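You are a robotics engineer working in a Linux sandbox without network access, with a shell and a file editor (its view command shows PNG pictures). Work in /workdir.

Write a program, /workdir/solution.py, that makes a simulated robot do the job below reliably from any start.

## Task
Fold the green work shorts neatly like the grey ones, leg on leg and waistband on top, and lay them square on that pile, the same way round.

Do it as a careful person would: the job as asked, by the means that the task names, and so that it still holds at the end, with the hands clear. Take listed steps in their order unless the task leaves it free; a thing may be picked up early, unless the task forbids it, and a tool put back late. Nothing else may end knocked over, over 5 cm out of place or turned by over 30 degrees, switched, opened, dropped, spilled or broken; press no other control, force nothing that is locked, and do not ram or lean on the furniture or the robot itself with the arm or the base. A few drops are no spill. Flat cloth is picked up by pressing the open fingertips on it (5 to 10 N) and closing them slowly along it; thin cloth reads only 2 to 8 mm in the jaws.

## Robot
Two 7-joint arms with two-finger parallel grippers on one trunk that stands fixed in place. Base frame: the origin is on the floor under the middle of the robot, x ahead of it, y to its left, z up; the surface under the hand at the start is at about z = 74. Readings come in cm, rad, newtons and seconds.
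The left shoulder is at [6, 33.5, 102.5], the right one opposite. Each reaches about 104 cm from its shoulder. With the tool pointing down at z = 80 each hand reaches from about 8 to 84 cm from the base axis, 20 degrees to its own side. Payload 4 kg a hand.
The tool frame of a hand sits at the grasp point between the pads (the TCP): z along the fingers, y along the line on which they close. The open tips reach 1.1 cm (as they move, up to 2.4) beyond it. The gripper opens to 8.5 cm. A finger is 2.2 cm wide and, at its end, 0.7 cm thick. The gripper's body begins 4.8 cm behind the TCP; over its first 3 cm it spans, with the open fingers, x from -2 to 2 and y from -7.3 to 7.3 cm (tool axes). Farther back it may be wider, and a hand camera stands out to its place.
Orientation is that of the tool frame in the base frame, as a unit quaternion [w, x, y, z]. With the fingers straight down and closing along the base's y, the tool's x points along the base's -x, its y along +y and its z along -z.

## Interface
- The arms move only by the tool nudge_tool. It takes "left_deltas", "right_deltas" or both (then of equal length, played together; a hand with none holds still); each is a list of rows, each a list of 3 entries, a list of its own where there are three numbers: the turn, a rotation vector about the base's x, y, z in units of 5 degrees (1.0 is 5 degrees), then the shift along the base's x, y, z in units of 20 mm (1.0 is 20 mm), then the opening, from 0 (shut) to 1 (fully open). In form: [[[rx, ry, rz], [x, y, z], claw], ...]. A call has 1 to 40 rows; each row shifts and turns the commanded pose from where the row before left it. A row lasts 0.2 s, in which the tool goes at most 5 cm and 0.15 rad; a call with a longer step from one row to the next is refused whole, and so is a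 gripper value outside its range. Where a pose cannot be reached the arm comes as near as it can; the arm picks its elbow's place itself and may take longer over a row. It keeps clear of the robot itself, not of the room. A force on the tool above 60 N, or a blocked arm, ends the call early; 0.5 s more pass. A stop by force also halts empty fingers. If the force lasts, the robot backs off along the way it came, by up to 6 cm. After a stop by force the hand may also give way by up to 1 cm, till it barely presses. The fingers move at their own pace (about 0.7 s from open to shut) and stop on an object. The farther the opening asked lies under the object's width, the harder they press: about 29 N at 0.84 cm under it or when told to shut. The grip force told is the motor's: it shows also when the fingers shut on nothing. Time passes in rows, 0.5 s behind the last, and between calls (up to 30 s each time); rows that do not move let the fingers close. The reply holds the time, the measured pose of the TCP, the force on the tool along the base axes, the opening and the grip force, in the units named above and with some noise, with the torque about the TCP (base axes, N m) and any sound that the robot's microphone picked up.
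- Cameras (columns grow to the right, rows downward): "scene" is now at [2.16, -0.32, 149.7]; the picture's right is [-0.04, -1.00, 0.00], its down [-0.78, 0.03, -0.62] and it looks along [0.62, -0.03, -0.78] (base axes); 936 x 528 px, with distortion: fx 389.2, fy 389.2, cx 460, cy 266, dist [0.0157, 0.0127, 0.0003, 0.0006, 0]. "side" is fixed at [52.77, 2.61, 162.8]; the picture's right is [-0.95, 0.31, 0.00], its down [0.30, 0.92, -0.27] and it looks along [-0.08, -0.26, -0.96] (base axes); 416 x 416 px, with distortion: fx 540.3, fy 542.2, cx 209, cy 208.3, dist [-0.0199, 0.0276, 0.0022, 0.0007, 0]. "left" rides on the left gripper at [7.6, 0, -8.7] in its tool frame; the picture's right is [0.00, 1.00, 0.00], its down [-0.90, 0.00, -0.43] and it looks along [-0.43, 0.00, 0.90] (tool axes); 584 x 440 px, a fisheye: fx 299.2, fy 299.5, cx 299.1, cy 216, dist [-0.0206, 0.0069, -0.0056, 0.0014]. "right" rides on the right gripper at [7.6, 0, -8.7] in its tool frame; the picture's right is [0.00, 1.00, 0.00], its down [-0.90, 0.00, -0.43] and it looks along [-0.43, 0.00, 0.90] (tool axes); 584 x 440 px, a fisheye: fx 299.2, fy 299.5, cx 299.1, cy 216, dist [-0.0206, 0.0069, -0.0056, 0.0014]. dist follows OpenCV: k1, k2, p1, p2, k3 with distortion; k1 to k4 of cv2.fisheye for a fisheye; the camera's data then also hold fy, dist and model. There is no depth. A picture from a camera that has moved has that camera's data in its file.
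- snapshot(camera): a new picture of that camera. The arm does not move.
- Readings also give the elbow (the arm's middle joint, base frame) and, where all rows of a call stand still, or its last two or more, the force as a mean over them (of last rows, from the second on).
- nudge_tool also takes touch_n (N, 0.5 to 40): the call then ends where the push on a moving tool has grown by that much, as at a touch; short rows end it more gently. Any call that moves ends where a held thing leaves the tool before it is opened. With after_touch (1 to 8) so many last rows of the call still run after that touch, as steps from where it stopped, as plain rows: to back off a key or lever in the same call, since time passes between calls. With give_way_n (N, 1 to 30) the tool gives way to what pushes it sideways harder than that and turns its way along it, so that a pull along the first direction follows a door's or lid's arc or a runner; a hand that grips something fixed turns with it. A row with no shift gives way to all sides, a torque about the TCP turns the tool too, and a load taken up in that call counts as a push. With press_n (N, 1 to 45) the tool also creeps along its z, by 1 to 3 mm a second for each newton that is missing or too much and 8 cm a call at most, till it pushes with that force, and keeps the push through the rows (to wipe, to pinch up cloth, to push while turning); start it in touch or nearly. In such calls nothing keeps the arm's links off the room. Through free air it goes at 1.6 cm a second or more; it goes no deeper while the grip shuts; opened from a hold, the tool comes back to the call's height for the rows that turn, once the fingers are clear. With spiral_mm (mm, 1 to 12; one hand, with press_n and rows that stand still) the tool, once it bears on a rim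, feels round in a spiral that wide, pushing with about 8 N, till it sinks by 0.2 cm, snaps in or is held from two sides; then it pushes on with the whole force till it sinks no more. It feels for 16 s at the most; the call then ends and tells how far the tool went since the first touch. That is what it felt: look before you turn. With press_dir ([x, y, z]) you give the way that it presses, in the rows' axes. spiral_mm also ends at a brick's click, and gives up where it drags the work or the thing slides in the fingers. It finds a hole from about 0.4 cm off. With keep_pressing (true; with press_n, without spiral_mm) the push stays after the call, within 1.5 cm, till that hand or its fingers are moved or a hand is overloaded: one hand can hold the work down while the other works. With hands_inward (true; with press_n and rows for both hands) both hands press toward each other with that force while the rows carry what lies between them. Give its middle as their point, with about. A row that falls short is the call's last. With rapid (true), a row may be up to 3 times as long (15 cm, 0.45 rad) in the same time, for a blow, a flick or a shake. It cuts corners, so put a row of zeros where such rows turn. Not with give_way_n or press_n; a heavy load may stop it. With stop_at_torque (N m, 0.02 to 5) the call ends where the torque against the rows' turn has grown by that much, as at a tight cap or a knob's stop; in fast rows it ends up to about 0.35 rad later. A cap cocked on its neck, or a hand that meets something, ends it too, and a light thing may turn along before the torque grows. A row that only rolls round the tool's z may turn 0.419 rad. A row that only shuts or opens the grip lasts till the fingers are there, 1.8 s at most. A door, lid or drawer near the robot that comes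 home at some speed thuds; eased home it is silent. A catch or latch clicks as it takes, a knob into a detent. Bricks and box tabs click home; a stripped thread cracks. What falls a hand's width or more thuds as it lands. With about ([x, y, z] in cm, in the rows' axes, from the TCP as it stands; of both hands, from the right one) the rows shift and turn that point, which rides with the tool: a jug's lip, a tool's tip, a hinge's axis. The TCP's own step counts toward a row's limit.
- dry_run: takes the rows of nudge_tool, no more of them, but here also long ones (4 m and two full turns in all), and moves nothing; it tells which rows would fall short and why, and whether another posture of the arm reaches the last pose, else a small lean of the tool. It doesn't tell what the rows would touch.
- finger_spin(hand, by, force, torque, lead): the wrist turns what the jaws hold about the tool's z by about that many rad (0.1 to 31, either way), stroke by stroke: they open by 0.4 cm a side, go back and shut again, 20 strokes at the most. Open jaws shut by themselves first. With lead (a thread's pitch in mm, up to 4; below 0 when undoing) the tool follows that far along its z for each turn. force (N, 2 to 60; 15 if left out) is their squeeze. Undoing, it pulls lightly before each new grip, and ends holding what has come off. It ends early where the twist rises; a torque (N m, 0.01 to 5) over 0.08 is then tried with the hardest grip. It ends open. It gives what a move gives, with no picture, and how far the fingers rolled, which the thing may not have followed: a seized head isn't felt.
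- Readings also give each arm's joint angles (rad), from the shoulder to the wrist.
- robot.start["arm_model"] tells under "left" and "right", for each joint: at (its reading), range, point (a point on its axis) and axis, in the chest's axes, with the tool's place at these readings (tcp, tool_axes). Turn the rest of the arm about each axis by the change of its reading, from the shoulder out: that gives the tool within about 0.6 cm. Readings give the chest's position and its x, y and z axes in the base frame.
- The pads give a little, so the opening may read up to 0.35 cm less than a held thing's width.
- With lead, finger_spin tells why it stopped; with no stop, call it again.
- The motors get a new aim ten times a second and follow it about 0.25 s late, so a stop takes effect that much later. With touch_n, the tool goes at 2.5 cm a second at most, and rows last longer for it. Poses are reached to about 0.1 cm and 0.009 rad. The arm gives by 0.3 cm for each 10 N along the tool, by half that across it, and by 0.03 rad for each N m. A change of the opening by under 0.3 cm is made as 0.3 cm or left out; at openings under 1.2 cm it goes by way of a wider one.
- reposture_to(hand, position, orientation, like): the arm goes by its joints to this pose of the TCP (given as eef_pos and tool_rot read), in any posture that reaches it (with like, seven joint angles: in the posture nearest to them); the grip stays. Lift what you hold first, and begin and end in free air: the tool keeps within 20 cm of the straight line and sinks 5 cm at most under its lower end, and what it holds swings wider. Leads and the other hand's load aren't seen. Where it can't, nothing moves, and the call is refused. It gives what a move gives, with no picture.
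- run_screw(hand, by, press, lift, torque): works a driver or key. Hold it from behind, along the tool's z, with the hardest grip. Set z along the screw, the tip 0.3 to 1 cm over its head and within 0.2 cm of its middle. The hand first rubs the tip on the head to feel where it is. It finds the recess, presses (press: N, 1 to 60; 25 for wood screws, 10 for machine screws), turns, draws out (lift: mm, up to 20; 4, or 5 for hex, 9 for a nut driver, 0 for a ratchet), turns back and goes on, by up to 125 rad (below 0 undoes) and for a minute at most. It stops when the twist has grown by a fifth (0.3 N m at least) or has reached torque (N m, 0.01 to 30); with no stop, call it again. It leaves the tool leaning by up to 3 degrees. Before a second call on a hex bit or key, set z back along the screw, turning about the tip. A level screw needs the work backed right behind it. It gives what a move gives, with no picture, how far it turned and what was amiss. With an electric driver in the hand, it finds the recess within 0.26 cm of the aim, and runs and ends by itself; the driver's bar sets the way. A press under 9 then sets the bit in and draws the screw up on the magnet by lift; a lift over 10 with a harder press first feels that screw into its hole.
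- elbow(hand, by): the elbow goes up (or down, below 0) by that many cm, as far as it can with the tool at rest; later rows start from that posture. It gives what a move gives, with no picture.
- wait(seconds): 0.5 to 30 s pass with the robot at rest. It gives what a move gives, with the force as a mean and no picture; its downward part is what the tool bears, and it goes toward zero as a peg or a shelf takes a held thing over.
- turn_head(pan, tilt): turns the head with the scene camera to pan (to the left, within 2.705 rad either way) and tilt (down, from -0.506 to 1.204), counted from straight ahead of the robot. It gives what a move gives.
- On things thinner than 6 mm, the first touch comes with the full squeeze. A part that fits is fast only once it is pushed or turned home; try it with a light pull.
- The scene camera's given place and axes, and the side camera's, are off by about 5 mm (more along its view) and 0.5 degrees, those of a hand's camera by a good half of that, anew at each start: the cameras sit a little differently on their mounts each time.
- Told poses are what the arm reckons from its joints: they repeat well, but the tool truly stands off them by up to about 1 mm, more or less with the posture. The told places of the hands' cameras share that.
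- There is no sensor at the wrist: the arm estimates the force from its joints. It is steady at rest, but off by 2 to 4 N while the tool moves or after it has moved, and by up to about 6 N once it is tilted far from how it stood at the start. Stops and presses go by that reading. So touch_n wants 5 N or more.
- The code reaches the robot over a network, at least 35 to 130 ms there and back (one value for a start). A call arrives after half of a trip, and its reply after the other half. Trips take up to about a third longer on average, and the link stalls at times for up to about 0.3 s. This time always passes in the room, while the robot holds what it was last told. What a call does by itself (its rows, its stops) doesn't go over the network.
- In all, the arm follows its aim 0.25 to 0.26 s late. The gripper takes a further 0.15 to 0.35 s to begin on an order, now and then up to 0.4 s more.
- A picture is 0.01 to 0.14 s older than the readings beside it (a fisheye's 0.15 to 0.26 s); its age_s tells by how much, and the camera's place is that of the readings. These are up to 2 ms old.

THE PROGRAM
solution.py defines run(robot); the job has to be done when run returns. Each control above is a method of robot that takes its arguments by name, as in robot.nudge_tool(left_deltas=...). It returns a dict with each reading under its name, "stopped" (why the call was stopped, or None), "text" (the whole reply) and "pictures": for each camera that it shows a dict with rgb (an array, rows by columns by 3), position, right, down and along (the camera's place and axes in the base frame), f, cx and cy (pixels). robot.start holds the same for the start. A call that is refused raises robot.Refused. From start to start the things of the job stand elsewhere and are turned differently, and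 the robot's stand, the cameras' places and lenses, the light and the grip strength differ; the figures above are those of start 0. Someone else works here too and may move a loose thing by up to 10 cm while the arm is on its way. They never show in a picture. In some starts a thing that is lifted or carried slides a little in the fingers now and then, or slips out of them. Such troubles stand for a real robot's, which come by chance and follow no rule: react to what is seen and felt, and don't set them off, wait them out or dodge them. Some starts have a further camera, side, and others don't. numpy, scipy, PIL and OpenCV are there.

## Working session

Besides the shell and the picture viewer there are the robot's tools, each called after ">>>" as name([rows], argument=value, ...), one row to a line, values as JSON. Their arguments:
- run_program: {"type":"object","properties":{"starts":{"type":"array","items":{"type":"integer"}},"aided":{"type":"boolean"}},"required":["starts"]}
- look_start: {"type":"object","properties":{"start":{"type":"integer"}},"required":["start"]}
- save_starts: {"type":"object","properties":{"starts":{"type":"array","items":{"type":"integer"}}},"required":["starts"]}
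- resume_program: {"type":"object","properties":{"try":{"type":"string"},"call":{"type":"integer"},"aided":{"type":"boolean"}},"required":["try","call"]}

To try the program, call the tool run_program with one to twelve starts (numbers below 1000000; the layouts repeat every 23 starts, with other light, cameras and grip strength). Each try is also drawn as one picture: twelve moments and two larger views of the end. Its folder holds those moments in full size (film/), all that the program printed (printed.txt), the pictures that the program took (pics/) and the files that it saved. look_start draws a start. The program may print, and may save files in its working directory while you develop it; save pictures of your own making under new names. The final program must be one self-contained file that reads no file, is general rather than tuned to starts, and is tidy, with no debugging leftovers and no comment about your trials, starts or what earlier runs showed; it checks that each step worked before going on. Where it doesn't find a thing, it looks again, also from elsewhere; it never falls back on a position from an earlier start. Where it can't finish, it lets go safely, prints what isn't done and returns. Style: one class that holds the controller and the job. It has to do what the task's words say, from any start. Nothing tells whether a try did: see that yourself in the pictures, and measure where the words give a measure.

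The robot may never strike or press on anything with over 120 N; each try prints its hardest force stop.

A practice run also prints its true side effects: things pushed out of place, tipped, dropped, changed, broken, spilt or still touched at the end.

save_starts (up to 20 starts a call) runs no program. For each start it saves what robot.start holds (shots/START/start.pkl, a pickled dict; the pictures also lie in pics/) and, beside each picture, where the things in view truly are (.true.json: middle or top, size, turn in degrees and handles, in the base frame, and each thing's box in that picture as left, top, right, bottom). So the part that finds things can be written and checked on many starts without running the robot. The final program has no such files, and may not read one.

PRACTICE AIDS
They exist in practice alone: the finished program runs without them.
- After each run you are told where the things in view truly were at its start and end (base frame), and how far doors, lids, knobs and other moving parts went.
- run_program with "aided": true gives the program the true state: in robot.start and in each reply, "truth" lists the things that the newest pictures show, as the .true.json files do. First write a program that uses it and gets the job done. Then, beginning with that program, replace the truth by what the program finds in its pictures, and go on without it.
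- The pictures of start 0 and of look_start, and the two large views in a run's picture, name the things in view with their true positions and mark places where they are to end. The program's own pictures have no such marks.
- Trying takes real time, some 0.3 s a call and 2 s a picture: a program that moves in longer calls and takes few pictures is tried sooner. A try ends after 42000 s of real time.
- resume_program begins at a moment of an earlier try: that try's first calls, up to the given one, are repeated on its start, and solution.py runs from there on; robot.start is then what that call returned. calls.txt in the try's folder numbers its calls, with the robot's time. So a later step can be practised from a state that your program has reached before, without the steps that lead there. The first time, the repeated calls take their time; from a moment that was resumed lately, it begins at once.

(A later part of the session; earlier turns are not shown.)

```bash
cd /workdir && ls dev dev/src && wc -l dev/src/*.py && cat dev/src/00_head.py dev/src/10_motion.py
```

```text
dev:
a.py
cnt
cnt_e17
cnt_e18
cnt_e21
col.py
core.py
crop.py
e1.py
e10.py
e11.py
e12.py
e13.py
e14.py
e15.py
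e16.py
e17.py
e18.py
e19.py
e2.py
e20.py
e21.py
e22.py
e23.py
e3.py
e4.py
e5.py
e6.py
e7.py
e8.py
e9.py
ed.py
frames.py
geo.py
grips.py
lg.sh
lib.py
mk.sh
mk2.sh
mock.py
mock_shapes.py
mont.py
raw.py
sheet.py
sil.py
src
src_v1
t_col.py
t_survey.py
t_tab.py
tables.pkl
top.py
v.sh
wrap.py
x1.py
x2.py
x3.py
x4.py
x5.py
x6.py
z.py

dev/src:
00_head.py
10_motion.py
20_sight.py
30_spread.py
40_fold.py
90_job.py
   84 dev/src/00_head.py
  321 dev/src/10_motion.py
  184 dev/src/20_sight.py
  173 dev/src/30_spread.py
  102 dev/src/40_fold.py
   36 dev/src/90_job.py
  900 total
"""Fold the green shorts like the grey ones and lay them square on their pile.

Lengths are in cm and angles in degrees, in the robot's base frame unless a name says otherwise.
"""
import itertools

import cv2
import numpy as np
from scipy.ndimage import map_coordinates
from scipy.optimize import least_squares
from scipy.spatial import cKDTree
from scipy.spatial.transform import Rotation

HANDS = ("left", "right")
OTHER = {"left": "right", "right": "left"}
SIDE = {"left": 1, "right": -1}
SHOULDER = {"left": np.array([6.0, 33.5, 102.5]), "right": np.array([6.0, -33.5, 102.5])}
UPPER_ARM, FOREARM = 42.0, 31.4
ARM = 72.2                      # longest way from shoulder to wrist that is used
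WRIST_TO_TIP = 33.35            # wrist centre to the shut fingertips
TCP_TO_TIP = 2.4
JAW = 8.5                       # widest opening
TABLE = 74.0                    # height of the table top
PILE = 77.2                     # height of the top of the pile
TRANSIT = 88.0                  # fingertips at this height pass over everything on the tables
SEAM = 44.0                     # span of hands that hold a side seam straight
CELL = 0.2                      # grid of the top views

# One leg of the shorts as (way down from the waist, way out from the centre seam).
LEG = np.array([[0, 0], [0, 18.3], [4, 18.6], [14, 23.6], [26, 27.6], [34, 28.8], [45.5, 29.6], [45.5, 5], [30, 0]])
CORNER = {"left": (15, 23), "right": (29, -21)}     # where the lower leg's outer corners come to lie, from the crease


class ShortsFolder:
    """Controller and job.

    A pose is [x, y, z, heading, lean x, lean y]: the place of the shut fingertips, the direction
    in which the hand's camera stands out (the jaws close across it) and the way the fingers lean.
    A frame is (origin, yaw). A shape is the top view of a piece of cloth (see shape_of).
    """

    def __init__(self, robot):
        self.robot = robot
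        self.reading = robot.start
        self.heading = {hand: self.away(hand, self.reading[hand + "_eef_pos"])
                        - side * np.degrees(self.reading[hand + "_joint angles"][6]) for hand, side in SIDE.items()}
        self.opening = {hand: JAW for hand in HANDS}
        self.held = {}              # direction of the cloth in each hand's jaws from its heading; newest grip last
        self.table = None           # frame at the table's near left corner
        self.table_width = None
        self.pile = None            # measures of the pile (see measure_parcel)
        self.work = None            # frame on the free part of the table, square to it
        self.crease = None          # frame at the middle of the line on which leg is to be folded onto leg
        self.leg = None             # frame at the middle of the waist, with the first axis down the legs
        self.gaze = None
        self.changes = 0            # changes of grip so far in the search for a side seam

    # ---------------------------------------------------------------- geometry

    @staticmethod
    def unit(angle):
        return np.array([np.cos(np.radians(angle)), np.sin(np.radians(angle))])

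    @staticmethod
    def bearing(vector):
        return float(np.degrees(np.arctan2(vector[1], vector[0])))

    @staticmethod
    def wrap(angle, about=0.0):
        return (angle - about + 180) % 360 - 180 + about

    def out_of(self, frame, points):
        """Base coordinates of points given in a frame."""
        origin, yaw = frame
        return origin + np.asarray(points, float) @ np.array([self.unit(yaw), self.unit(yaw + 90)])

    def into(self, frame, points):
        """A frame's coordinates of points given in the base frame."""
        origin, yaw = frame
        return (np.asarray(points, float)[..., :2] - origin) @ np.array([self.unit(yaw), self.unit(yaw + 90)]).T

    def spot(self, frame, ahead, aside, height):
        return np.array([*self.out_of(frame, [ahead, aside]), height])

    # ------------------------------------------------------------------ motion

    @staticmethod
    def tilt_of(pose):
        return Rotation.from_rotvec(np.radians([pose[5], -pose[4], 0]))

    def turn_of(self, pose):
        return self.tilt_of(pose) * Rotation.from_euler("xz", [180, pose[3]], degrees=True)

    def axis_of(self, pose):
        return self.tilt_of(pose).apply([0, 0, -1])

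    def pose_now(self, hand):
        w, x, y, z = self.reading[hand + "_tool_rot"]
        turn = Rotation.from_quat([x, y, z, w])
        axis = turn.apply([0, 0, 1])
        lean = np.degrees(np.arccos(np.clip(-axis[2], -1, 1))) * self.unit(self.bearing(axis))
        pose = np.array([*(self.reading[hand + "_eef_pos"] + TCP_TO_TIP * axis), 0, *lean])
        pose[3] = self.wrap(self.bearing((self.tilt_of(pose).inv() * turn).apply([1, 0, 0])), self.heading[hand])
        return pose

    def away(self, hand, point):
        """Direction from a hand's shoulder to a point."""
        return self.bearing(np.asarray(point)[:2] - SHOULDER[hand][:2])

    @staticmethod
    def strain(hand, point, axes):
        """How awkward it is for an arm to have its fingertips at a point, for each direction of the fingers."""
        wrists = np.asarray(point) - WRIST_TO_TIP * axes - SHOULDER[hand]
        span = np.linalg.norm(wrists, axis=1)
        at_wrist, at_shoulder = (np.arccos(np.clip((span ** 2 + near ** 2 - far ** 2) / (2 * span * near), -1, 1))
                                 for near, far in ((FOREARM, UPPER_ARM), (UPPER_ARM, FOREARM)))
        bend = np.arccos(np.clip((axes * wrists).sum(1) / span, -1, 1)) - at_wrist
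        steep = np.degrees(np.arcsin(wrists[:, 2] / span) + at_shoulder) - 78       # the elbow would flip over the shoulder
        return np.where((span > ARM) | (span < 27) | (bend > 1.45), np.inf, 4 * steep.clip(0) + 8 * (span - ARM + 1.4).clip(0))

    def least_lean(self, hand, point, direction, preferred=0.0):
        """The lean toward a direction, nearest to the preferred one, that reaches a point; or None."""
        leans = np.arange(-60.0, 100.0)
        axes = np.column_stack([np.outer(np.sin(np.radians(leans)), self.unit(direction)), -np.cos(np.radians(leans))])
        cost = abs(leans - preferred) + self.strain(hand, point, axes)
        return leans[cost.argmin()] if cost.min() < np.inf else None

    def in_reach(self, hand, point, most=85.0):
        lean = self.least_lean(hand, point, self.away(hand, point))
        return lean is not None and lean <= most

    def pose_at(self, hand, point, heading, preferred=0.0):
        """The most upright pose in reach at a point."""
        direction = self.away(hand, point)
        lean = self.least_lean(hand, point, direction, preferred)
        if lean is None:
            raise RuntimeError(f"the {hand} hand cannot reach {np.round(point).tolist()}")
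        return np.array([*point, heading, *(lean * self.unit(direction))])

    def pose_on(self, hand, point, heading, give=90.0, preferred=0.0, reverse=0.0):
        """A pose with both fingertips level at a point, near a heading or (at a cost) its reverse: as
        far points need a lean, and that only goes across the jaws, the heading may give way."""
        direction, options = self.away(hand, point), []
        for change, flip in itertools.product(np.arange(-give, give + 1, 5.0), (0, 1)):
            turned = self.wrap(heading + change + 180 * flip, direction)
            lean = self.least_lean(hand, point, turned, preferred) if abs(turned - direction) < 110 else None
            if lean is not None and -35 <= lean <= 58:
                pose = np.array([*point, turned, *(lean * self.unit(turned))])
                pose[2] += 1.1 * abs(np.sin(np.radians(lean)))
                if self.clear_of_room(pose):
                    options.append((abs(lean - preferred) + 0.7 * abs(change) + 0.02 * abs(turned - direction) + reverse * flip, pose))
        if not options:
            raise RuntimeError(f"the {hand} hand cannot get at {np.round(point).tolist()}")
        return min(options, key=lambda option: option[0])[1]

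    def clear_of_room(self, pose):
        """Whether the hand stays off the wall on the right and off the higher, crowded table on the left."""
        body = [[x, y, z] for x, half, depths in ((2, 7.3, (-7, -10)), (-2, 7.3, (-7, -10)), (10, 4.5, (-10, -13)),
                                                 (-4.5, 4.5, (-12, -20)), (0, 5, (0,)))
                for y in (-half, half) for z in depths]
        points = pose[:3] + self.turn_of(pose).apply(body)
        aside = self.into(self.table, points)[:, 1]
        return bool(((aside < 0) | (points[:, 2] > TRANSIT - 1)).all() and aside.min() > -self.table_width)

    def nudge(self, rows, **options):
        try:
            self.reading = self.robot.nudge_tool(**{hand + "_deltas": part for hand, part in rows.items()}, **options)
        except self.robot.Refused as refusal:
            raise RuntimeError(f"a move was refused: {refusal}") from None
        for hand in rows:
            self.heading[hand] = self.pose_now(hand)[3]

    def move(self, paths, pace=4.7, rest=0, **options):
        """Take hands through poses, in step with each other, at most so many cm a row."""
        paths = {hand: np.atleast_2d(path) for hand, path in paths.items()}
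        tracks = {hand: [self.pose_now(hand)] for hand in paths}
        for index, stride in enumerate(np.broadcast_to(pace, len(next(iter(paths.values()))))):
            count = 1
            for hand, path in paths.items():
                change = path[index] - tracks[hand][-1]
                lean = np.linalg.norm(change[4:])
                turn = np.radians(np.hypot(abs(change[3]) + 0.5 * lean, lean))
                count = max(count, (np.linalg.norm(change[:3]) + TCP_TO_TIP * np.radians(lean)) / stride, turn / 0.14)
            for hand, path in paths.items():
                between = np.linspace(tracks[hand][-1], path[index], int(np.ceil(count)) + 1)[1:-1]
                tracks[hand] += [self.drawn_in(hand, pose) for pose in between] + [path[index]]
        tracks = {hand: track + track[-1:] * rest for hand, track in tracks.items()}
        done, length = 0, len(next(iter(tracks.values()))) - 1
        while done < length:
            last = length if length - done <= 40 else done + 20
            self.heading.update({hand: track[last][3] for hand, track in tracks.items()})
            self.nudge({hand: self.rows_of(hand, track[done:last + 1]) for hand, track in tracks.items()}, **options)
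            self.check_hold()
            misses = np.max([np.linalg.norm(np.array(track)[done:last + 1, :3] - self.pose_now(hand)[:3], axis=1)
                             for hand, track in tracks.items()], axis=0)
            if self.reading["stopped"] and "touch_n" in options:
                return
            reached = last if misses[-1] < 1.5 else done + int(misses.argmin())
            if self.reading["stopped"] or reached == done or misses.min() > 5:
                raise RuntimeError(f"a move fell {misses[-1]:.0f} cm short ({self.reading['stopped']})")
            done = reached
            if done < last:
                length += 1
                for hand, track in tracks.items():
                    self.heading[hand] = track[done][3]
                    track[done:done + 1] = np.linspace(self.pose_now(hand), track[done + 1], 3)[:2]

    def drawn_in(self, hand, pose):
        """A pose on the way, moved toward the shoulder if it is out of reach."""
        wrist = pose[:3] - WRIST_TO_TIP * self.axis_of(pose) - SHOULDER[hand]
        return pose - np.r_[wrist * max(0, 1 - ARM / np.linalg.norm(wrist)), 0, 0, 0]

    def rows_of(self, hand, track):
        turns = [self.turn_of(pose) for pose in track]
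        places = [pose[:3] - TCP_TO_TIP * self.axis_of(pose) for pose in track]
        return [[(np.degrees((turns[i + 1] * turns[i].inv()).as_rotvec()) / 5).tolist(),
                 ((places[i + 1] - places[i]) / 2).tolist(), self.opening[hand] / JAW] for i in range(len(track) - 1)]

    def stay(self, hands, rows=1, **options):
        """Rows without motion, in which the jaws go to their opening or the hands press."""
        self.nudge({hand: [[[0, 0, 0], [0, 0, 0], self.opening[hand] / JAW]] * rows for hand in hands}, **options)

    def check_hold(self):
        empty = [hand for hand in self.held if self.reading[hand + "_finger_gap"] < 0.09]
        for hand in empty:
            del self.held[hand]
        if empty:
            raise RuntimeError(f"the {empty[0]} hand has no cloth")

    @staticmethod
    def raised(pose, by):
        return pose + np.array([0, 0, by, 0, 0, 0])

    def travel(self, goals):
        """Take empty hands to poses, rising first where they are low."""
        paths = {}
        for hand, goal in goals.items():
            now = self.pose_now(hand)
            far = np.linalg.norm(goal[:2] - now[:2]) > 12
            start = self.raised(now, max(0, (TRANSIT if far else min(goal[2], TRANSIT)) - now[2]))
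            paths[hand] = [self.pose_at(hand, start[:3], now[3]) if np.linalg.norm(now[4:]) > 3 else start, goal]
        self.move(paths)

    def release(self, hands):
        self.opening.update({hand: 5.0 for hand in hands})
        for hand in hands:
            self.held.pop(hand, None)
        self.stay(hands)

    def park(self):
        """Put the empty hands beside the place of work, out of the head camera's way."""
        points = {hand: self.spot(self.work, 2, 43 * SIDE[hand], 100) for hand in HANDS if hand not in self.held}
        goals = {hand: self.pose_at(hand, point, self.away(hand, point)) for hand, point in points.items()
                 if np.linalg.norm(self.pose_now(hand)[:3] - point) > 3}
        if goals:
            self.travel(goals)
            self.untwist(goals)

    def untwist(self, hands):
        """Bring arms whose elbow has gone over or round the shoulder back to the plain posture."""
        for hand in hands:
            joints, place = self.reading[hand + "_joint angles"], self.reading[hand + "_eef_pos"]
            if joints[1] < 0 or abs(joints[2]) > 1.7 or abs(joints[4]) > 1.7:
                away = self.away(hand, place)
                first, last = -SIDE[hand] * np.radians([away, self.heading[hand] - away])
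                try:
                    self.reading = self.robot.reposture_to(hand=hand, position=place, orientation=self.reading[hand + "_tool_rot"],
                                                           like=[float(first), 0.3, 0.0, 1.7, 0.0, 1.2, float(last)])
                except self.robot.Refused:
                    pass

    def look(self, name):
        """A camera's picture and data, with a mask of where its own fingers don't block its view."""
        camera = dict(self.robot.snapshot(camera=name)["pictures"][name])
        camera["clear"] = np.ones(camera["rgb"].shape[:2], np.uint8)
        if name in HANDS:
            pose, inner = self.pose_now(name), self.reading[name + "_finger_gap"] / 2 - 0.3
            for spans in (((-1.3, 1.3), (inner, inner + 2.2), (0.2, -4)), ((-1.3, 1.3), (-inner, -inner - 2.2), (0.2, -4)),
                          ((-2, 2), (inner, 7.5), (-4, -7)), ((-2, 2), (-inner, -7.5), (-4, -7)), ((-2, 2), (-8, 8), (-6.5, -9))):
                corners = pose[:3] + self.turn_of(pose).apply(list(itertools.product(*spans)))
                cv2.fillConvexPoly(camera["clear"], cv2.convexHull(np.int32(self.project(camera, corners))), 0)
        return camera

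    def turn_head(self, point):
        if self.gaze is None or np.linalg.norm(self.gaze - point) > 8:
            self.gaze = np.array(point)
            self.reading = self.robot.turn_head(pan=float(np.radians(self.bearing(point))),
                                                tilt=float(min(1.2, np.arctan2(149 - point[2], np.hypot(*point[:2])))))

    def overview(self, height=TABLE + 0.6):
        """The shorts as the head camera sees them."""
        for ahead, aside in ((20, -5), (25, -35), (45, 10)):
            middle = self.spot(self.work, ahead, aside, TABLE)
            self.turn_head(middle)
            shape = self.shape_of(self.look("scene"), "green", middle, 65, height)
            if shape and shape["area"] > 100:
                return shape
        raise RuntimeError("the shorts are not in sight")

    def viewpoint(self, hand, point, heading, distance):
        """The most upright pose from which the hand's camera has a point in plain view."""
        options = []
        for lean in range(-45, 70, 3):
            pose = np.array([0, 0, 0, heading, *(lean * self.unit(self.away(hand, point)))])
            pose[:3] = point - self.turn_of(pose).apply([7.6 - 0.17 * distance, 0, distance - 11.1])
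            strain = self.strain(hand, pose[:3], self.axis_of(pose)[None])[0] if self.clear_of_room(pose) else np.inf
            options.append((abs(lean - 6) + strain, pose))
        cost, pose = min(options, key=lambda option: option[0])
        if cost == np.inf:
            raise RuntimeError(f"the {hand} hand cannot look at {np.round(point).tolist()}")
        return pose

    def inspect(self, hand, colour, point, height, heading=None, radius=34):
        """A piece of cloth as a hand's camera sees it from above."""
        self.travel({hand: self.viewpoint(hand, [*point, height], self.away(hand, point) if heading is None else heading, 37)})
        shape = self.shape_of(self.look(hand), colour, point, radius, height)
        if shape is None and colour == "green":
            raise RuntimeError("the shorts are not where they were")
        return shape

    # ------------------------------------------------------------------- grips

    @staticmethod
    def shortening(opening):
        """How much shorter the fingers are at an opening than when shut."""
        return TCP_TO_TIP + 3.28 - np.sqrt(5.72 ** 2 - (opening / 2 - 0.55) ** 2)

    def ground(self, point):
        """Height of what the fingers would land on at a point."""
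        ahead, aside = self.into(self.pile["frame"], point)
        return PILE if -3 < ahead < self.pile["length"] + 3 and -3 < -aside < self.pile["width"] + 3 else TABLE

    def touch_pose(self, hand, point, heading, opening, height, **limits):
        """The pose in which open fingertips are at a height over the ground at a point."""
        pose = self.pose_on(hand, [*point, self.ground(point) + height], heading, **limits)
        pose[2] += self.shortening(opening) * self.axis_of(pose)[2]
        return pose

    def hover_over(self, pose):
        return self.raised(pose + np.r_[-10 * self.axis_of(pose), 0, 0, 0], 4)

    def shut_on_cloth(self, poses, press=7.0):
        """Press open fingertips down and close them along the cloth."""
        self.move(poses, pace=4)
        self.stay(poses, 3 if max(pose[2] for pose in poses.values()) < PILE else 12, press_n=press, press_dir=[0, 0, -1])
        self.opening.update({hand: 0.0 for hand in poses})
        self.stay(poses, press_n=press, press_dir=[0, 0, -1])

    def pinch_tips(self, tips, opening=5.0, inside=1.6, **limits):
        """Take tips of the cloth, given for each hand as (point, way inward), after a close look."""
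        def pose_for(hand, heading=None, give=90.0):
            point, inward = tips[hand]
            return self.touch_pose(hand, point + inside * self.unit(inward), inward + 180 if heading is None else heading,
                                   opening, 0.7, give=give, **limits)

        self.opening.update({hand: opening for hand in tips})
        unsure = list(tips)
        for _ in range(3):
            self.travel({hand: self.hover_over(pose_for(hand)) for hand in unsure})
            expected = {hand: tips[hand][0] for hand in unsure}
            tips.update({hand: self.tip_near(hand, point) for hand, point in expected.items()})
            self.note("tip", *[x for hand in unsure for x in (expected[hand], *tips[hand])])
            unsure = [hand for hand in unsure if np.linalg.norm(tips[hand][0] - expected[hand]) > 3.5]
            if not unsure:
                break
        poses = {hand: pose_for(hand) for hand in tips}
        poses.update({hand: pose_for(hand, self.heading[hand], 30) for hand in tips if abs(poses[hand][3] - self.heading[hand]) > 60})
        self.move({hand: self.raised(pose, 5) for hand, pose in poses.items()})
        self.shut_on_cloth(poses)
        self.held.update({hand: tips[hand][1] - pose[3] for hand, pose in poses.items()})
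        self.check_hold()

    def tip_near(self, hand, point):
        """The tip of the shorts that a hand's camera sees near a point."""
        shape = self.shape_of(self.look(hand), "green", point, 16, self.ground(point) + 0.6)
        if shape is None:
            raise RuntimeError("the cloth is not where it was")
        return self.tip_of(shape, near=point, within=9)

    def holding(self, hand, point, cloth, lean=0.0):
        """A pose at a point in which the cloth runs out of the jaws in a given direction."""
        direction = self.away(hand, point)
        heading = self.wrap(cloth - self.held[hand], self.wrap(self.heading[hand], direction))
        return self.pose_at(hand, point, float(np.clip(heading, direction - 125, direction + 125)), lean)

    def bar(self, frame, ahead, aside, height, span, rise=0.0):
        """Places for both hands, a span apart across a frame, the right one higher by a rise;
        they come back from a given distance ahead as far as their reach needs."""
        half = np.sqrt(span ** 2 - rise ** 2) / 2
        for shortened in np.arange(ahead, ahead - 60, -1.0):
            points = {hand: self.spot(frame, shortened, aside + side * half, height - side * rise / 2) for hand, side in SIDE.items()}
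            if all(self.in_reach(hand, point) for hand, point in points.items()):
                return points
        raise RuntimeError("the hands cannot both reach the place")

    def carry(self, stations, back=0.0, leans=None, **options):
        """Move what both hands hold through places. The cloth leaves each pair of jaws toward the
        other hand, turned back toward the robot by a given angle."""
        self.move({hand: [self.holding(hand, points[hand], self.bearing(points[OTHER[hand]] - points[hand]) - side * back,
                                       leans[hand] if leans else 0.0) for points in stations]
                   for hand, side in SIDE.items()}, **options)

    def span(self):
        return float(np.linalg.norm(self.pose_now("left")[:3] - self.pose_now("right")[:3]))
```

```bash
cd /workdir && cat dev/src/20_sight.py
```

```text
    # ------------------------------------------------------------------- sight

    @staticmethod
    def project(camera, points):
        """Pixels at which a camera sees points."""
        offset = np.asarray(points, float) - np.asarray(camera["position"])
        x, y, z = (offset @ np.asarray(camera[axis]) for axis in ("right", "down", "along"))
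        k = list(camera.get("dist", [0] * 5))
        if camera.get("model") == "fisheye":
            radius = np.maximum(np.hypot(x, y), 1e-9)
            angle = np.arctan2(radius, z)
            scale = angle * np.polyval([*k[3::-1], 1], angle ** 2) / radius
            u, v = x * scale, y * scale
        else:
            a, b = x / np.maximum(z, 1e-3), y / np.maximum(z, 1e-3)
            r2 = np.minimum(a * a + b * b, 9)
            scale = np.polyval([k[4], k[1], k[0], 1], r2)
            u = a * scale + 2 * k[2] * a * b + k[3] * (r2 + 2 * a * a)
            v = b * scale + k[2] * (r2 + 2 * b * b) + 2 * k[3] * a * b
        return np.stack([camera["cx"] + camera["f"] * u, camera["cy"] + camera.get("fy", camera["f"]) * v], -1)

    @staticmethod
    def colours(camera):
        """Masks of table top, green and grey. A camera's colour cast shifts all hues alike, so the
        table's hue is found as the one from which the other two lie at their known distances."""
        red, green, blue = np.log(cv2.GaussianBlur(camera["rgb"].astype(np.float32), (0, 0), 1.0) + 2).transpose(2, 0, 1)
        tint, cool, lit = red + blue - 2 * green, blue - red, green > np.log(40)
        counts = np.histogram2d(tint[lit], cool[lit], 200, [[-1, 1], [-1, 1]])[0]
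        common = np.log1p(cv2.GaussianBlur(counts, (0, 0), 2.0) / 10)
        score = (2 * common + np.roll(common, 25, 0) + np.roll(common, (-11, -21), (0, 1)))[76:99, 48:100]
        best = (np.array(np.unravel_index(score.argmax(), score.shape)) + [76.5, 48.5]) / 100 - 1
        tint, cool = tint - best[0], cool - best[1]
        beige = (abs(tint) < 0.06) & (abs(cool) < 0.08) & lit
        light = green - np.median(green[beige] if beige.any() else green)
        return {"table": beige & (light > -0.45), "ref": best,
                "green": (tint < -0.11) & (tint > -0.55) & (abs(cool) < 0.25) & (green > np.log(22)),
                "grey": (tint > 0.02) & (cool > 0.11) & (light < 0.1)}

    def sample(self, camera, image, points):
        """An image's values at a grid of points in space."""
        pixels = np.clip(self.project(camera, points), -10, 1e4).astype(np.float32)
        return cv2.remap(image.astype(np.float32), pixels[..., 0], pixels[..., 1], cv2.INTER_LINEAR)

    def top_view(self, camera, image, corner, size, height, cell=CELL):
        """An image resampled on a level plane; rows run along x and columns along y from a corner."""
        steps = np.arange(0, size, cell)
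        x, y = np.meshgrid(corner[0] + steps, corner[1] + steps, indexing="ij")
        return self.sample(camera, image, np.dstack([x, y, np.full_like(x, height)])), np.dstack([x, y])

    @staticmethod
    def largest(mask):
        """The largest blob of a mask, with its holes filled, and its outline as (row, column)."""
        mask = cv2.morphologyEx(mask.astype(np.uint8), cv2.MORPH_OPEN, np.ones((3, 3), np.uint8))
        outlines = cv2.findContours(mask, cv2.RETR_EXTERNAL, cv2.CHAIN_APPROX_NONE)[0]
        if not outlines:
            return mask, np.zeros((0, 2))
        outline = max(outlines, key=cv2.contourArea)
        return cv2.drawContours(np.zeros_like(mask), [outline], -1, 1, -1), outline[:, 0, ::-1].astype(float)

    def shape_of(self, camera, colour, centre, radius, height):
        """Top view of the largest thing of a colour on the table around a centre, or None."""
        corner = np.asarray(centre[:2], float) - radius
        view, grid = self.top_view(camera, self.colours(camera)[colour], corner, 2 * radius, height)
        ahead, aside = self.into(self.table, grid).transpose(2, 0, 1)
        mask, outline = self.largest((view > 0.5) & (ahead > -3) & (aside < 0.5) & (aside > 2.5 - self.table_width))
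        if mask.sum() * CELL ** 2 < 6:
            return None
        depth = cv2.distanceTransform(mask, cv2.DIST_L2, 5) - cv2.distanceTransform(1 - mask, cv2.DIST_L2, 5)
        hidden = np.uint8(self.top_view(camera, camera["clear"], corner, 2 * radius, height)[0] < 0.5)
        hidden[[0, -1]] = hidden[:, [0, -1]] = 1
        seen = cv2.dilate(hidden, np.ones((5, 5), np.uint8))[tuple(np.int32(outline).T)] == 0
        if seen.sum() < 10:
            return None
        return {"corner": corner, "cells": grid[mask > 0], "edge": corner + outline[seen] * CELL,
                "cover": grid[(mask | hidden) > 0], "area": mask.sum() * CELL ** 2,
                "depth": cv2.GaussianBlur(np.float64(depth) * CELL, (0, 0), 1.0)}

    @staticmethod
    def depth_in(shape, points):
        """How far points lie inside a shape (below 0: outside)."""
        return map_coordinates(shape["depth"], ((np.atleast_2d(points) - shape["corner"]) / CELL).T, order=1, mode="nearest")

    def tip_of(self, shape, direction=None, near=None, within=np.inf):
        """A sharp tip of a shape as (point, way inward): the one that stands out in a direction,
        the one near a point, or the sharpest of all."""
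        edge, cells = shape["edge"], shape["cover"]
        around = cKDTree(cells)
        score = -30 * around.query_ball_point(edge, 2.9, return_length=True) * CELL ** 2 / (np.pi * 2.9 ** 2)
        if direction is not None:
            score += edge @ self.unit(direction)
        if near is not None:
            distance = np.linalg.norm(edge - near, axis=1)
            if distance.min() > within:
                raise RuntimeError("the cloth is not where it was")
            score -= np.where(distance > within, np.inf, 0.7 * distance)
        point = edge[score.argmax()]
        return point, self.bearing(cells[around.query_ball_point(point, 3.0)].mean(0) - point)

    def silhouette(self):
        """The hanging shorts as the head camera sees them: cells as (way down from the hands, way
        to the left of their middle), in the upright plane through the hands."""
        hands = [hand for hand in HANDS if hand in self.held]
        tips = np.array([self.pose_now(hand)[:3] for hand in hands])
        middle = tips.mean(0)
        across = self.bearing(tips[0] - tips[1]) if len(tips) == 2 else self.bearing(middle) + 90
        self.turn_head(middle - [0, 0, 32])
        camera, cell = self.look("scene"), 0.5
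        down, aside = np.meshgrid(np.arange(-4, 80, cell), np.arange(-45, 45, cell), indexing="ij")
        points = middle + np.dstack([aside[..., None] * self.unit(across), -down])
        mask, _ = self.largest(self.sample(camera, self.colours(camera)["green"], points) > 0.5)
        cells = np.column_stack([down[mask > 0], aside[mask > 0]])
        for hand, offset in zip(hands, (tips[:, :2] - middle[:2]) @ self.unit(across)):
            if (np.linalg.norm(cells - [0, offset], axis=1) < 16).sum() * cell ** 2 < 15:
                del self.held[hand]
                raise RuntimeError(f"the shorts don't hang from the {hand} hand")
        return cells

    def edge_line(self, points, direction):
        """Direction and one point of the straight line along which most of the points lie."""
        if len(points) < 10:
            raise RuntimeError("the folded shorts have no straight edge")
        dx, dy, x, y = cv2.fitLine(np.float32(points), cv2.DIST_HUBER, 0.3, 0.01, 0.01).ravel()
        return (self.bearing([dx, dy]) - direction + 90) % 180 - 90 + direction, np.array([x, y], float)

    def find_table(self, cameras):
        """Take the frame and width of the table under the green shorts from pictures; tell whether they show them."""
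        corner, cell = np.array([0.0, -130.0]), 0.5
        top, green = np.max([[self.top_view(camera, masks[colour], corner, 240, TABLE, cell)[0] for colour in ("table", "green")]
                             for camera, masks in zip(cameras, map(self.colours, cameras))], axis=0) > 0.5
        solid, heap = (cv2.morphologyEx(np.uint8(mask), cv2.MORPH_OPEN, np.ones((11, 11), np.uint8)) for mask in (top | green, green))
        parts = cv2.connectedComponents(solid)[1]
        part = np.bincount(parts[self.largest(heap)[0] > 0], minlength=1).argmax()
        mask, outline = self.largest(parts == part)
        if part == 0 or mask.sum() * cell ** 2 < 4000:
            return False
        edge = corner + outline * cell
        turns = np.arange(-45, 45, 0.5)
        piles = [sum((np.bincount(np.int32(axis - axis.min())) ** 2).sum() for axis in self.into((0, yaw), edge).T)
                 for yaw in turns]
        yaw = turns[np.argmax(piles)]
        ahead, aside = self.into((0, yaw), edge).T
        front = ahead < np.percentile(ahead, 3) + 80
        sides = []
        for values in (ahead[front], -aside[front], aside[front]):
            values = values[values < np.percentile(values, 2) + 25]
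            mode = values.min() + np.convolve(np.bincount(np.int32(values - values.min())), [1, 1]).argmax()
            on_line = values[abs(values - mode) < 2]
            if len(on_line) * cell < 25:
                return False
            sides.append(np.median(on_line))
        self.table = (self.out_of((0, yaw), [sides[0], -sides[1]]), yaw)
        self.table_width = -sides[1] - sides[2]
        return 90 < self.table_width < 110

    def measure_parcel(self, shape, yaw=None):
        """Measures of folded shorts: a frame at the corner where their two folds meet, with the
        first axis toward the waistband, and their length and width. Without a yaw to start from,
        the gap between waistband and hems tells which way round they lie."""
        edge = shape["edge"]
        if yaw is None:
            yaw = min(cv2.minAreaRect(np.float32(edge))[2] + np.arange(4) * 90,
                      key=lambda turn: (edge @ self.unit(turn - 45)).max() - shape["cells"].mean(0) @ self.unit(turn - 45))
        for _ in range(3):
            ahead, aside = self.into((0, yaw), edge).T
            along, across = (ahead - ahead.min()) / np.ptp(ahead), (aside.max() - aside) / np.ptp(aside)
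            side_yaw, side = self.edge_line(edge[(across < 0.25) & (abs(along - 0.5) < 0.36)], yaw)
            fold_yaw, fold = self.edge_line(edge[(along < 0.25) & (abs(across - 0.46) < 0.33)], yaw + 90)
            yaw = (side_yaw + fold_yaw - 90) / 2
        frame = (self.out_of((0, yaw), [fold @ self.unit(yaw), side @ self.unit(yaw + 90)]), self.wrap(yaw))
        ahead, aside = self.into(frame, edge).T
        band = (ahead > 0.7 * ahead.max()) & (aside < -2.5) & (aside > -14)
        return {"frame": frame, "length": float(np.median(ahead[band])) if band.any() else 0.0,
                "width": float(-np.percentile(aside, 2)), "skew": fold_yaw - 90 - side_yaw}

    def fit_leg(self, shape, frame):
        """Fit one leg's outline to a shape, from a first guess of its frame. Gives the frame and,
        for each stretch of the outline, how far inside the shape its points lie."""
        stretches = [np.linspace(a, b, 3 + int(np.linalg.norm(a - b) / 1.5))[1:-1] for a, b in zip(LEG, np.roll(LEG, -1, 0))]
        points = np.vstack(stretches)
        fit = least_squares(lambda p: self.depth_in(shape, self.out_of((p[:2], p[2]), points)),
                            [*frame[0], frame[1]], loss="soft_l1", f_scale=0.5, x_scale=[1, 1, 2])
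        frame = (fit.x[:2], fit.x[2])
        return frame, [self.depth_in(shape, self.out_of(frame, stretch)) for stretch in stretches]
```

```bash
cd /workdir && cat dev/src/30_spread.py
```

```text
    # ------------------------------------------------------------------ survey

    def survey(self):
        """Find the table and the pile, and choose the place of work."""
        cameras = [self.robot.start["pictures"]["scene"]]
        self.move({hand: self.pose_at(hand, [38, 41 * side, 96], 20 * side) for hand, side in SIDE.items()})
        self.untwist(HANDS)
        for point in ([55, -14, TABLE], [50, -40, TABLE], [55, 15, TABLE], [35, -50, TABLE]):
            self.turn_head(np.array(point))
            cameras.append(self.look("scene"))
            if self.find_table(cameras):
                break
        else:
            raise RuntimeError("the table with the shorts is not in sight")
        self.measure_pile(*self.out_of(self.table, [[23, 25 - self.table_width], [50, 30 - self.table_width], [25, -45]]))
        self.crease = self.choose_crease()
        ahead, aside = self.into(self.table, self.crease[0])
        self.work = (self.out_of(self.table, [min(ahead, 14), aside]), self.table[1])
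        self.note("work", self.into(self.table, self.crease[0]), self.crease[1] - self.table[1], self.runway(self.crease)[1],
                  "pile", self.into(self.table, self.pile["frame"][0]), self.pile["frame"][1] - self.table[1])
        return self.take_corner

    def measure_pile(self, *places):
        """Look for the pile at places with the right hand's camera, and measure it from right above."""
        self.opening["right"] = JAW
        for middle in places:
            for _ in range(4):
                shape = self.inspect("right", "grey", middle, PILE, self.table[1])
                if shape is None or shape["area"] < 200:
                    break
                expected, middle = middle, shape["cells"].mean(0)
                if np.linalg.norm(middle - expected) < 5:
                    self.pile = self.measure_parcel(shape)
                    return
        raise RuntimeError("the pile is not in sight")

    def runway(self, crease):
        """The line along which the shorts are trailed onto the table, as a frame at its near end,
        and its length. It runs at a slant, which draws the hem of the lower leg out sideways."""
        frame, steps = (self.out_of(crease, [-9, 0]), crease[1] - 28), np.arange(60.0)
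        distances = [np.linalg.norm(self.out_of(frame, np.column_stack([steps, np.full_like(steps, side * SEAM / 2)]))
                                    - SHOULDER[hand][:2], axis=1) for hand, side in SIDE.items()]
        return frame, steps[np.max(distances, axis=0) < 97].max(initial=0)

    def choose_crease(self):
        """The frame in which the spread shorts are on the free table and best within reach."""
        pile = self.into(self.table, self.pile["frame"][0])[1]

        def score(crease):
            ends = {hand: self.out_of(crease, [-9, 21 * side]) for hand, side in SIDE.items()}
            waist, hem = (self.into(self.table, self.out_of(crease, points)) for points in ([[0, 23], [18, 23]], [[0, -23], [30, -25]]))
            margins = [waist[0, 0] - 5, hem[0, 0] - 5, *(-6 - waist[:, 1]), *(hem[:, 1] - pile), (self.runway(crease)[1] - 46) / 3,
                       *((end[0] - 20) / 2 for end in ends.values()),
                       *((np.linalg.norm(end - SHOULDER[hand][:2]) - 22) / 2 for hand, end in ends.items()),
                       (99 - np.linalg.norm(self.out_of(crease, [30, -23]) - SHOULDER["right"][:2])) / 2]
            return -np.exp(-np.array(margins)).sum()

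        return max(((self.out_of(self.table, [ahead, pile / 2 + aside]), self.table[1] + turn)
                    for turn in range(0, 21, 2) for ahead in range(6, 24) for aside in range(-8, 1)), key=score)

    # --------------------------------------------------------------- spreading

    def take_corner(self):
        """Take the sharpest tip of the shorts, however they lie; with the left hand unless they are on the pile's side."""
        self.park()
        middle = self.overview(TABLE + 3)["cells"].mean(0)
        hand = "left" if self.into(self.pile["frame"], middle)[1] > 0 and self.in_reach("left", [*middle, TABLE], 35) else "right"
        shape = self.inspect(hand, "green", middle, self.ground(middle) + 0.7, radius=40)
        self.pinch_tips({hand: self.tip_of(shape)}, opening=4.2, inside=0.9)
        return self.take_lowest

    def reach_ahead(self, hand, aside, height, distance):
        """How far ahead in the frame of work a hand gets within a distance of its shoulder."""
        ahead, offset = self.into(self.work, SHOULDER[hand])
        return ahead + np.sqrt(max(0, distance ** 2 - (aside - offset) ** 2 - (height - SHOULDER[hand][2]) ** 2))

    def hang(self, hand, aside):
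        """Let the shorts hang from one hand; gives how far ahead, and how far down they reach."""
        if OTHER[hand] in self.held:
            self.release([OTHER[hand]])
        self.park()
        now = self.pose_now(hand)
        ahead = min(32, self.reach_ahead(hand, aside, 146, 100), self.reach_ahead(OTHER[hand], aside, TABLE, 95))
        top = self.holding(hand, self.spot(self.work, ahead, aside, 146), self.work[1] - 90 * SIDE[hand])
        rise = self.pose_at(hand, [*(now[:2] + top[:2]) / 2, max(now[2] + 5, 108)], now[3])
        self.move({hand: [self.pose_at(hand, now[:3] + [0, 0, 5], now[3]), rise, top]}, rest=2)
        return ahead, self.silhouette()[:, 0].max()

    def trail(self, hand, places):
        """Take one hand through places in the frame of work, with the cloth trailing behind it."""
        points = [self.spot(self.work, *place) for place in places]
        behind = self.bearing(points[0] - points[-1])
        self.move({hand: [self.holding(hand, point, behind) for point in points]}, pace=4.2)
        return behind

    def take_lowest(self):
        """Let the shorts hang from the newest grip, trail their lowest tip on the table and take it."""
        self.changes += 1
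        if self.changes % 6 == 0:
            return self.put_down
        hand = list(self.held)[-1]
        start, end = (-14, 24) if hand == "left" else (14, -20)
        ahead, length = self.hang(hand, start)
        self.note("hang", hand, ahead, length)
        touch = min(TABLE + length + 3, 143)
        behind = self.trail(hand, [(ahead, start, touch), ((ahead + 10) / 2, (start + end) / 2, touch - 13),
                                   (8, end, max(touch - 34, 92))])
        self.pinch_tips({OTHER[hand]: self.tip_of(self.overview(), (behind + self.wrap(self.work[1] - 90 * SIDE[hand], behind)) / 2)})
        return self.stretch

    def stretch(self):
        """Draw the two tips apart: their distance and the way the shorts hang tell which corners they are."""
        self.move({hand: self.raised(self.pose_now(hand), 4) for hand in HANDS})
        self.carry([self.bar(self.work, 26, 0, 135, span) for span in (34, SEAM - 1)], pace=[4.7, 1.5], rest=2)
        sag, left, right = self.drape()
        if sag < 4.5:
            if max(left, right) > 42 and min(left, right) < 33:
                return self.turn_over if left > right else self.hand_over
            return self.take_lowest
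        self.carry([self.bar(self.work, 26, 0, 135, 56)], pace=1.5, rest=2)
        _, left, right = self.drape()
        if min(left, right) > 33:
            return self.take_waist
        if max(left, right) > 33:
            return self.take_apex if left > right else self.hand_over
        return self.take_lowest

    def drape(self):
        """How far the cloth sags between the hands, and how far it hangs down left and right of the middle."""
        cells = self.silhouette()
        depths = [cells[abs(cells[:, 1]) < 4, 0].min(initial=50)]
        depths += [cells[abs(cells[:, 1] - aside) < 2, 0].max(initial=0) for aside in (13, -13)]
        self.note("drape", self.span(), *depths, len(cells) / 4)
        return depths

    def lay_roughly(self, hand):
        """Trail what hangs between the hands onto the table, where a hand can reach its far end, and free that hand."""
        span, aside = self.span() - 1, 23 - self.span() / 2
        end = min(4, self.reach_ahead(hand, 10, TABLE, 97) - 40)
        self.carry([self.bar(self.work, ahead, aside, height, span)
                    for ahead, height in ((26, 133), (end + 40, 123), (end + 36, 115), (end + 15, 95), (end, 83))], pace=4.2)
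        self.release([hand])

    def take_apex(self):
        """Held by a waist corner (left) and the far hem corner, the shorts hang in a point: the other hem corner."""
        self.lay_roughly("right")
        self.pinch_tips({"right": self.tip_of(self.overview(), self.work[1])}, opening=5.5, inside=1.8)
        return self.stretch

    def take_waist(self):
        """Held by both hem corners, the shorts hang with the waist down."""
        self.lay_roughly("left")
        self.pinch_tips({"left": self.tip_of(self.overview(), self.work[1] + 30)})
        return self.stretch

    def put_down(self):
        """Let the shorts sink onto the free table in a heap, for a fresh start."""
        hand = list(self.held)[-1]
        ahead, _ = self.hang(hand, 0)
        self.trail(hand, [(ahead, 0, 135), (min(ahead, 18), 0, 105), (12, 0, TABLE + 5)])
        self.release([hand])
        return self.take_corner

    def hand_over(self):
        """The right hand has a waist corner: lay it down for the left hand."""
        ahead, length = self.hang("right", -4)
        self.trail("right", [(ahead, -4, min(TABLE + length, 143)), (min(ahead, 22), 12, 110), (14, 4, 92), (6, -10, TABLE + 1.5)])
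        corner = self.pose_now("right")[:2]
        self.release(["right"])
        self.park()
        self.pinch_tips({"left": self.tip_of(self.overview(), near=corner, within=10)})
        return self.take_lowest
```

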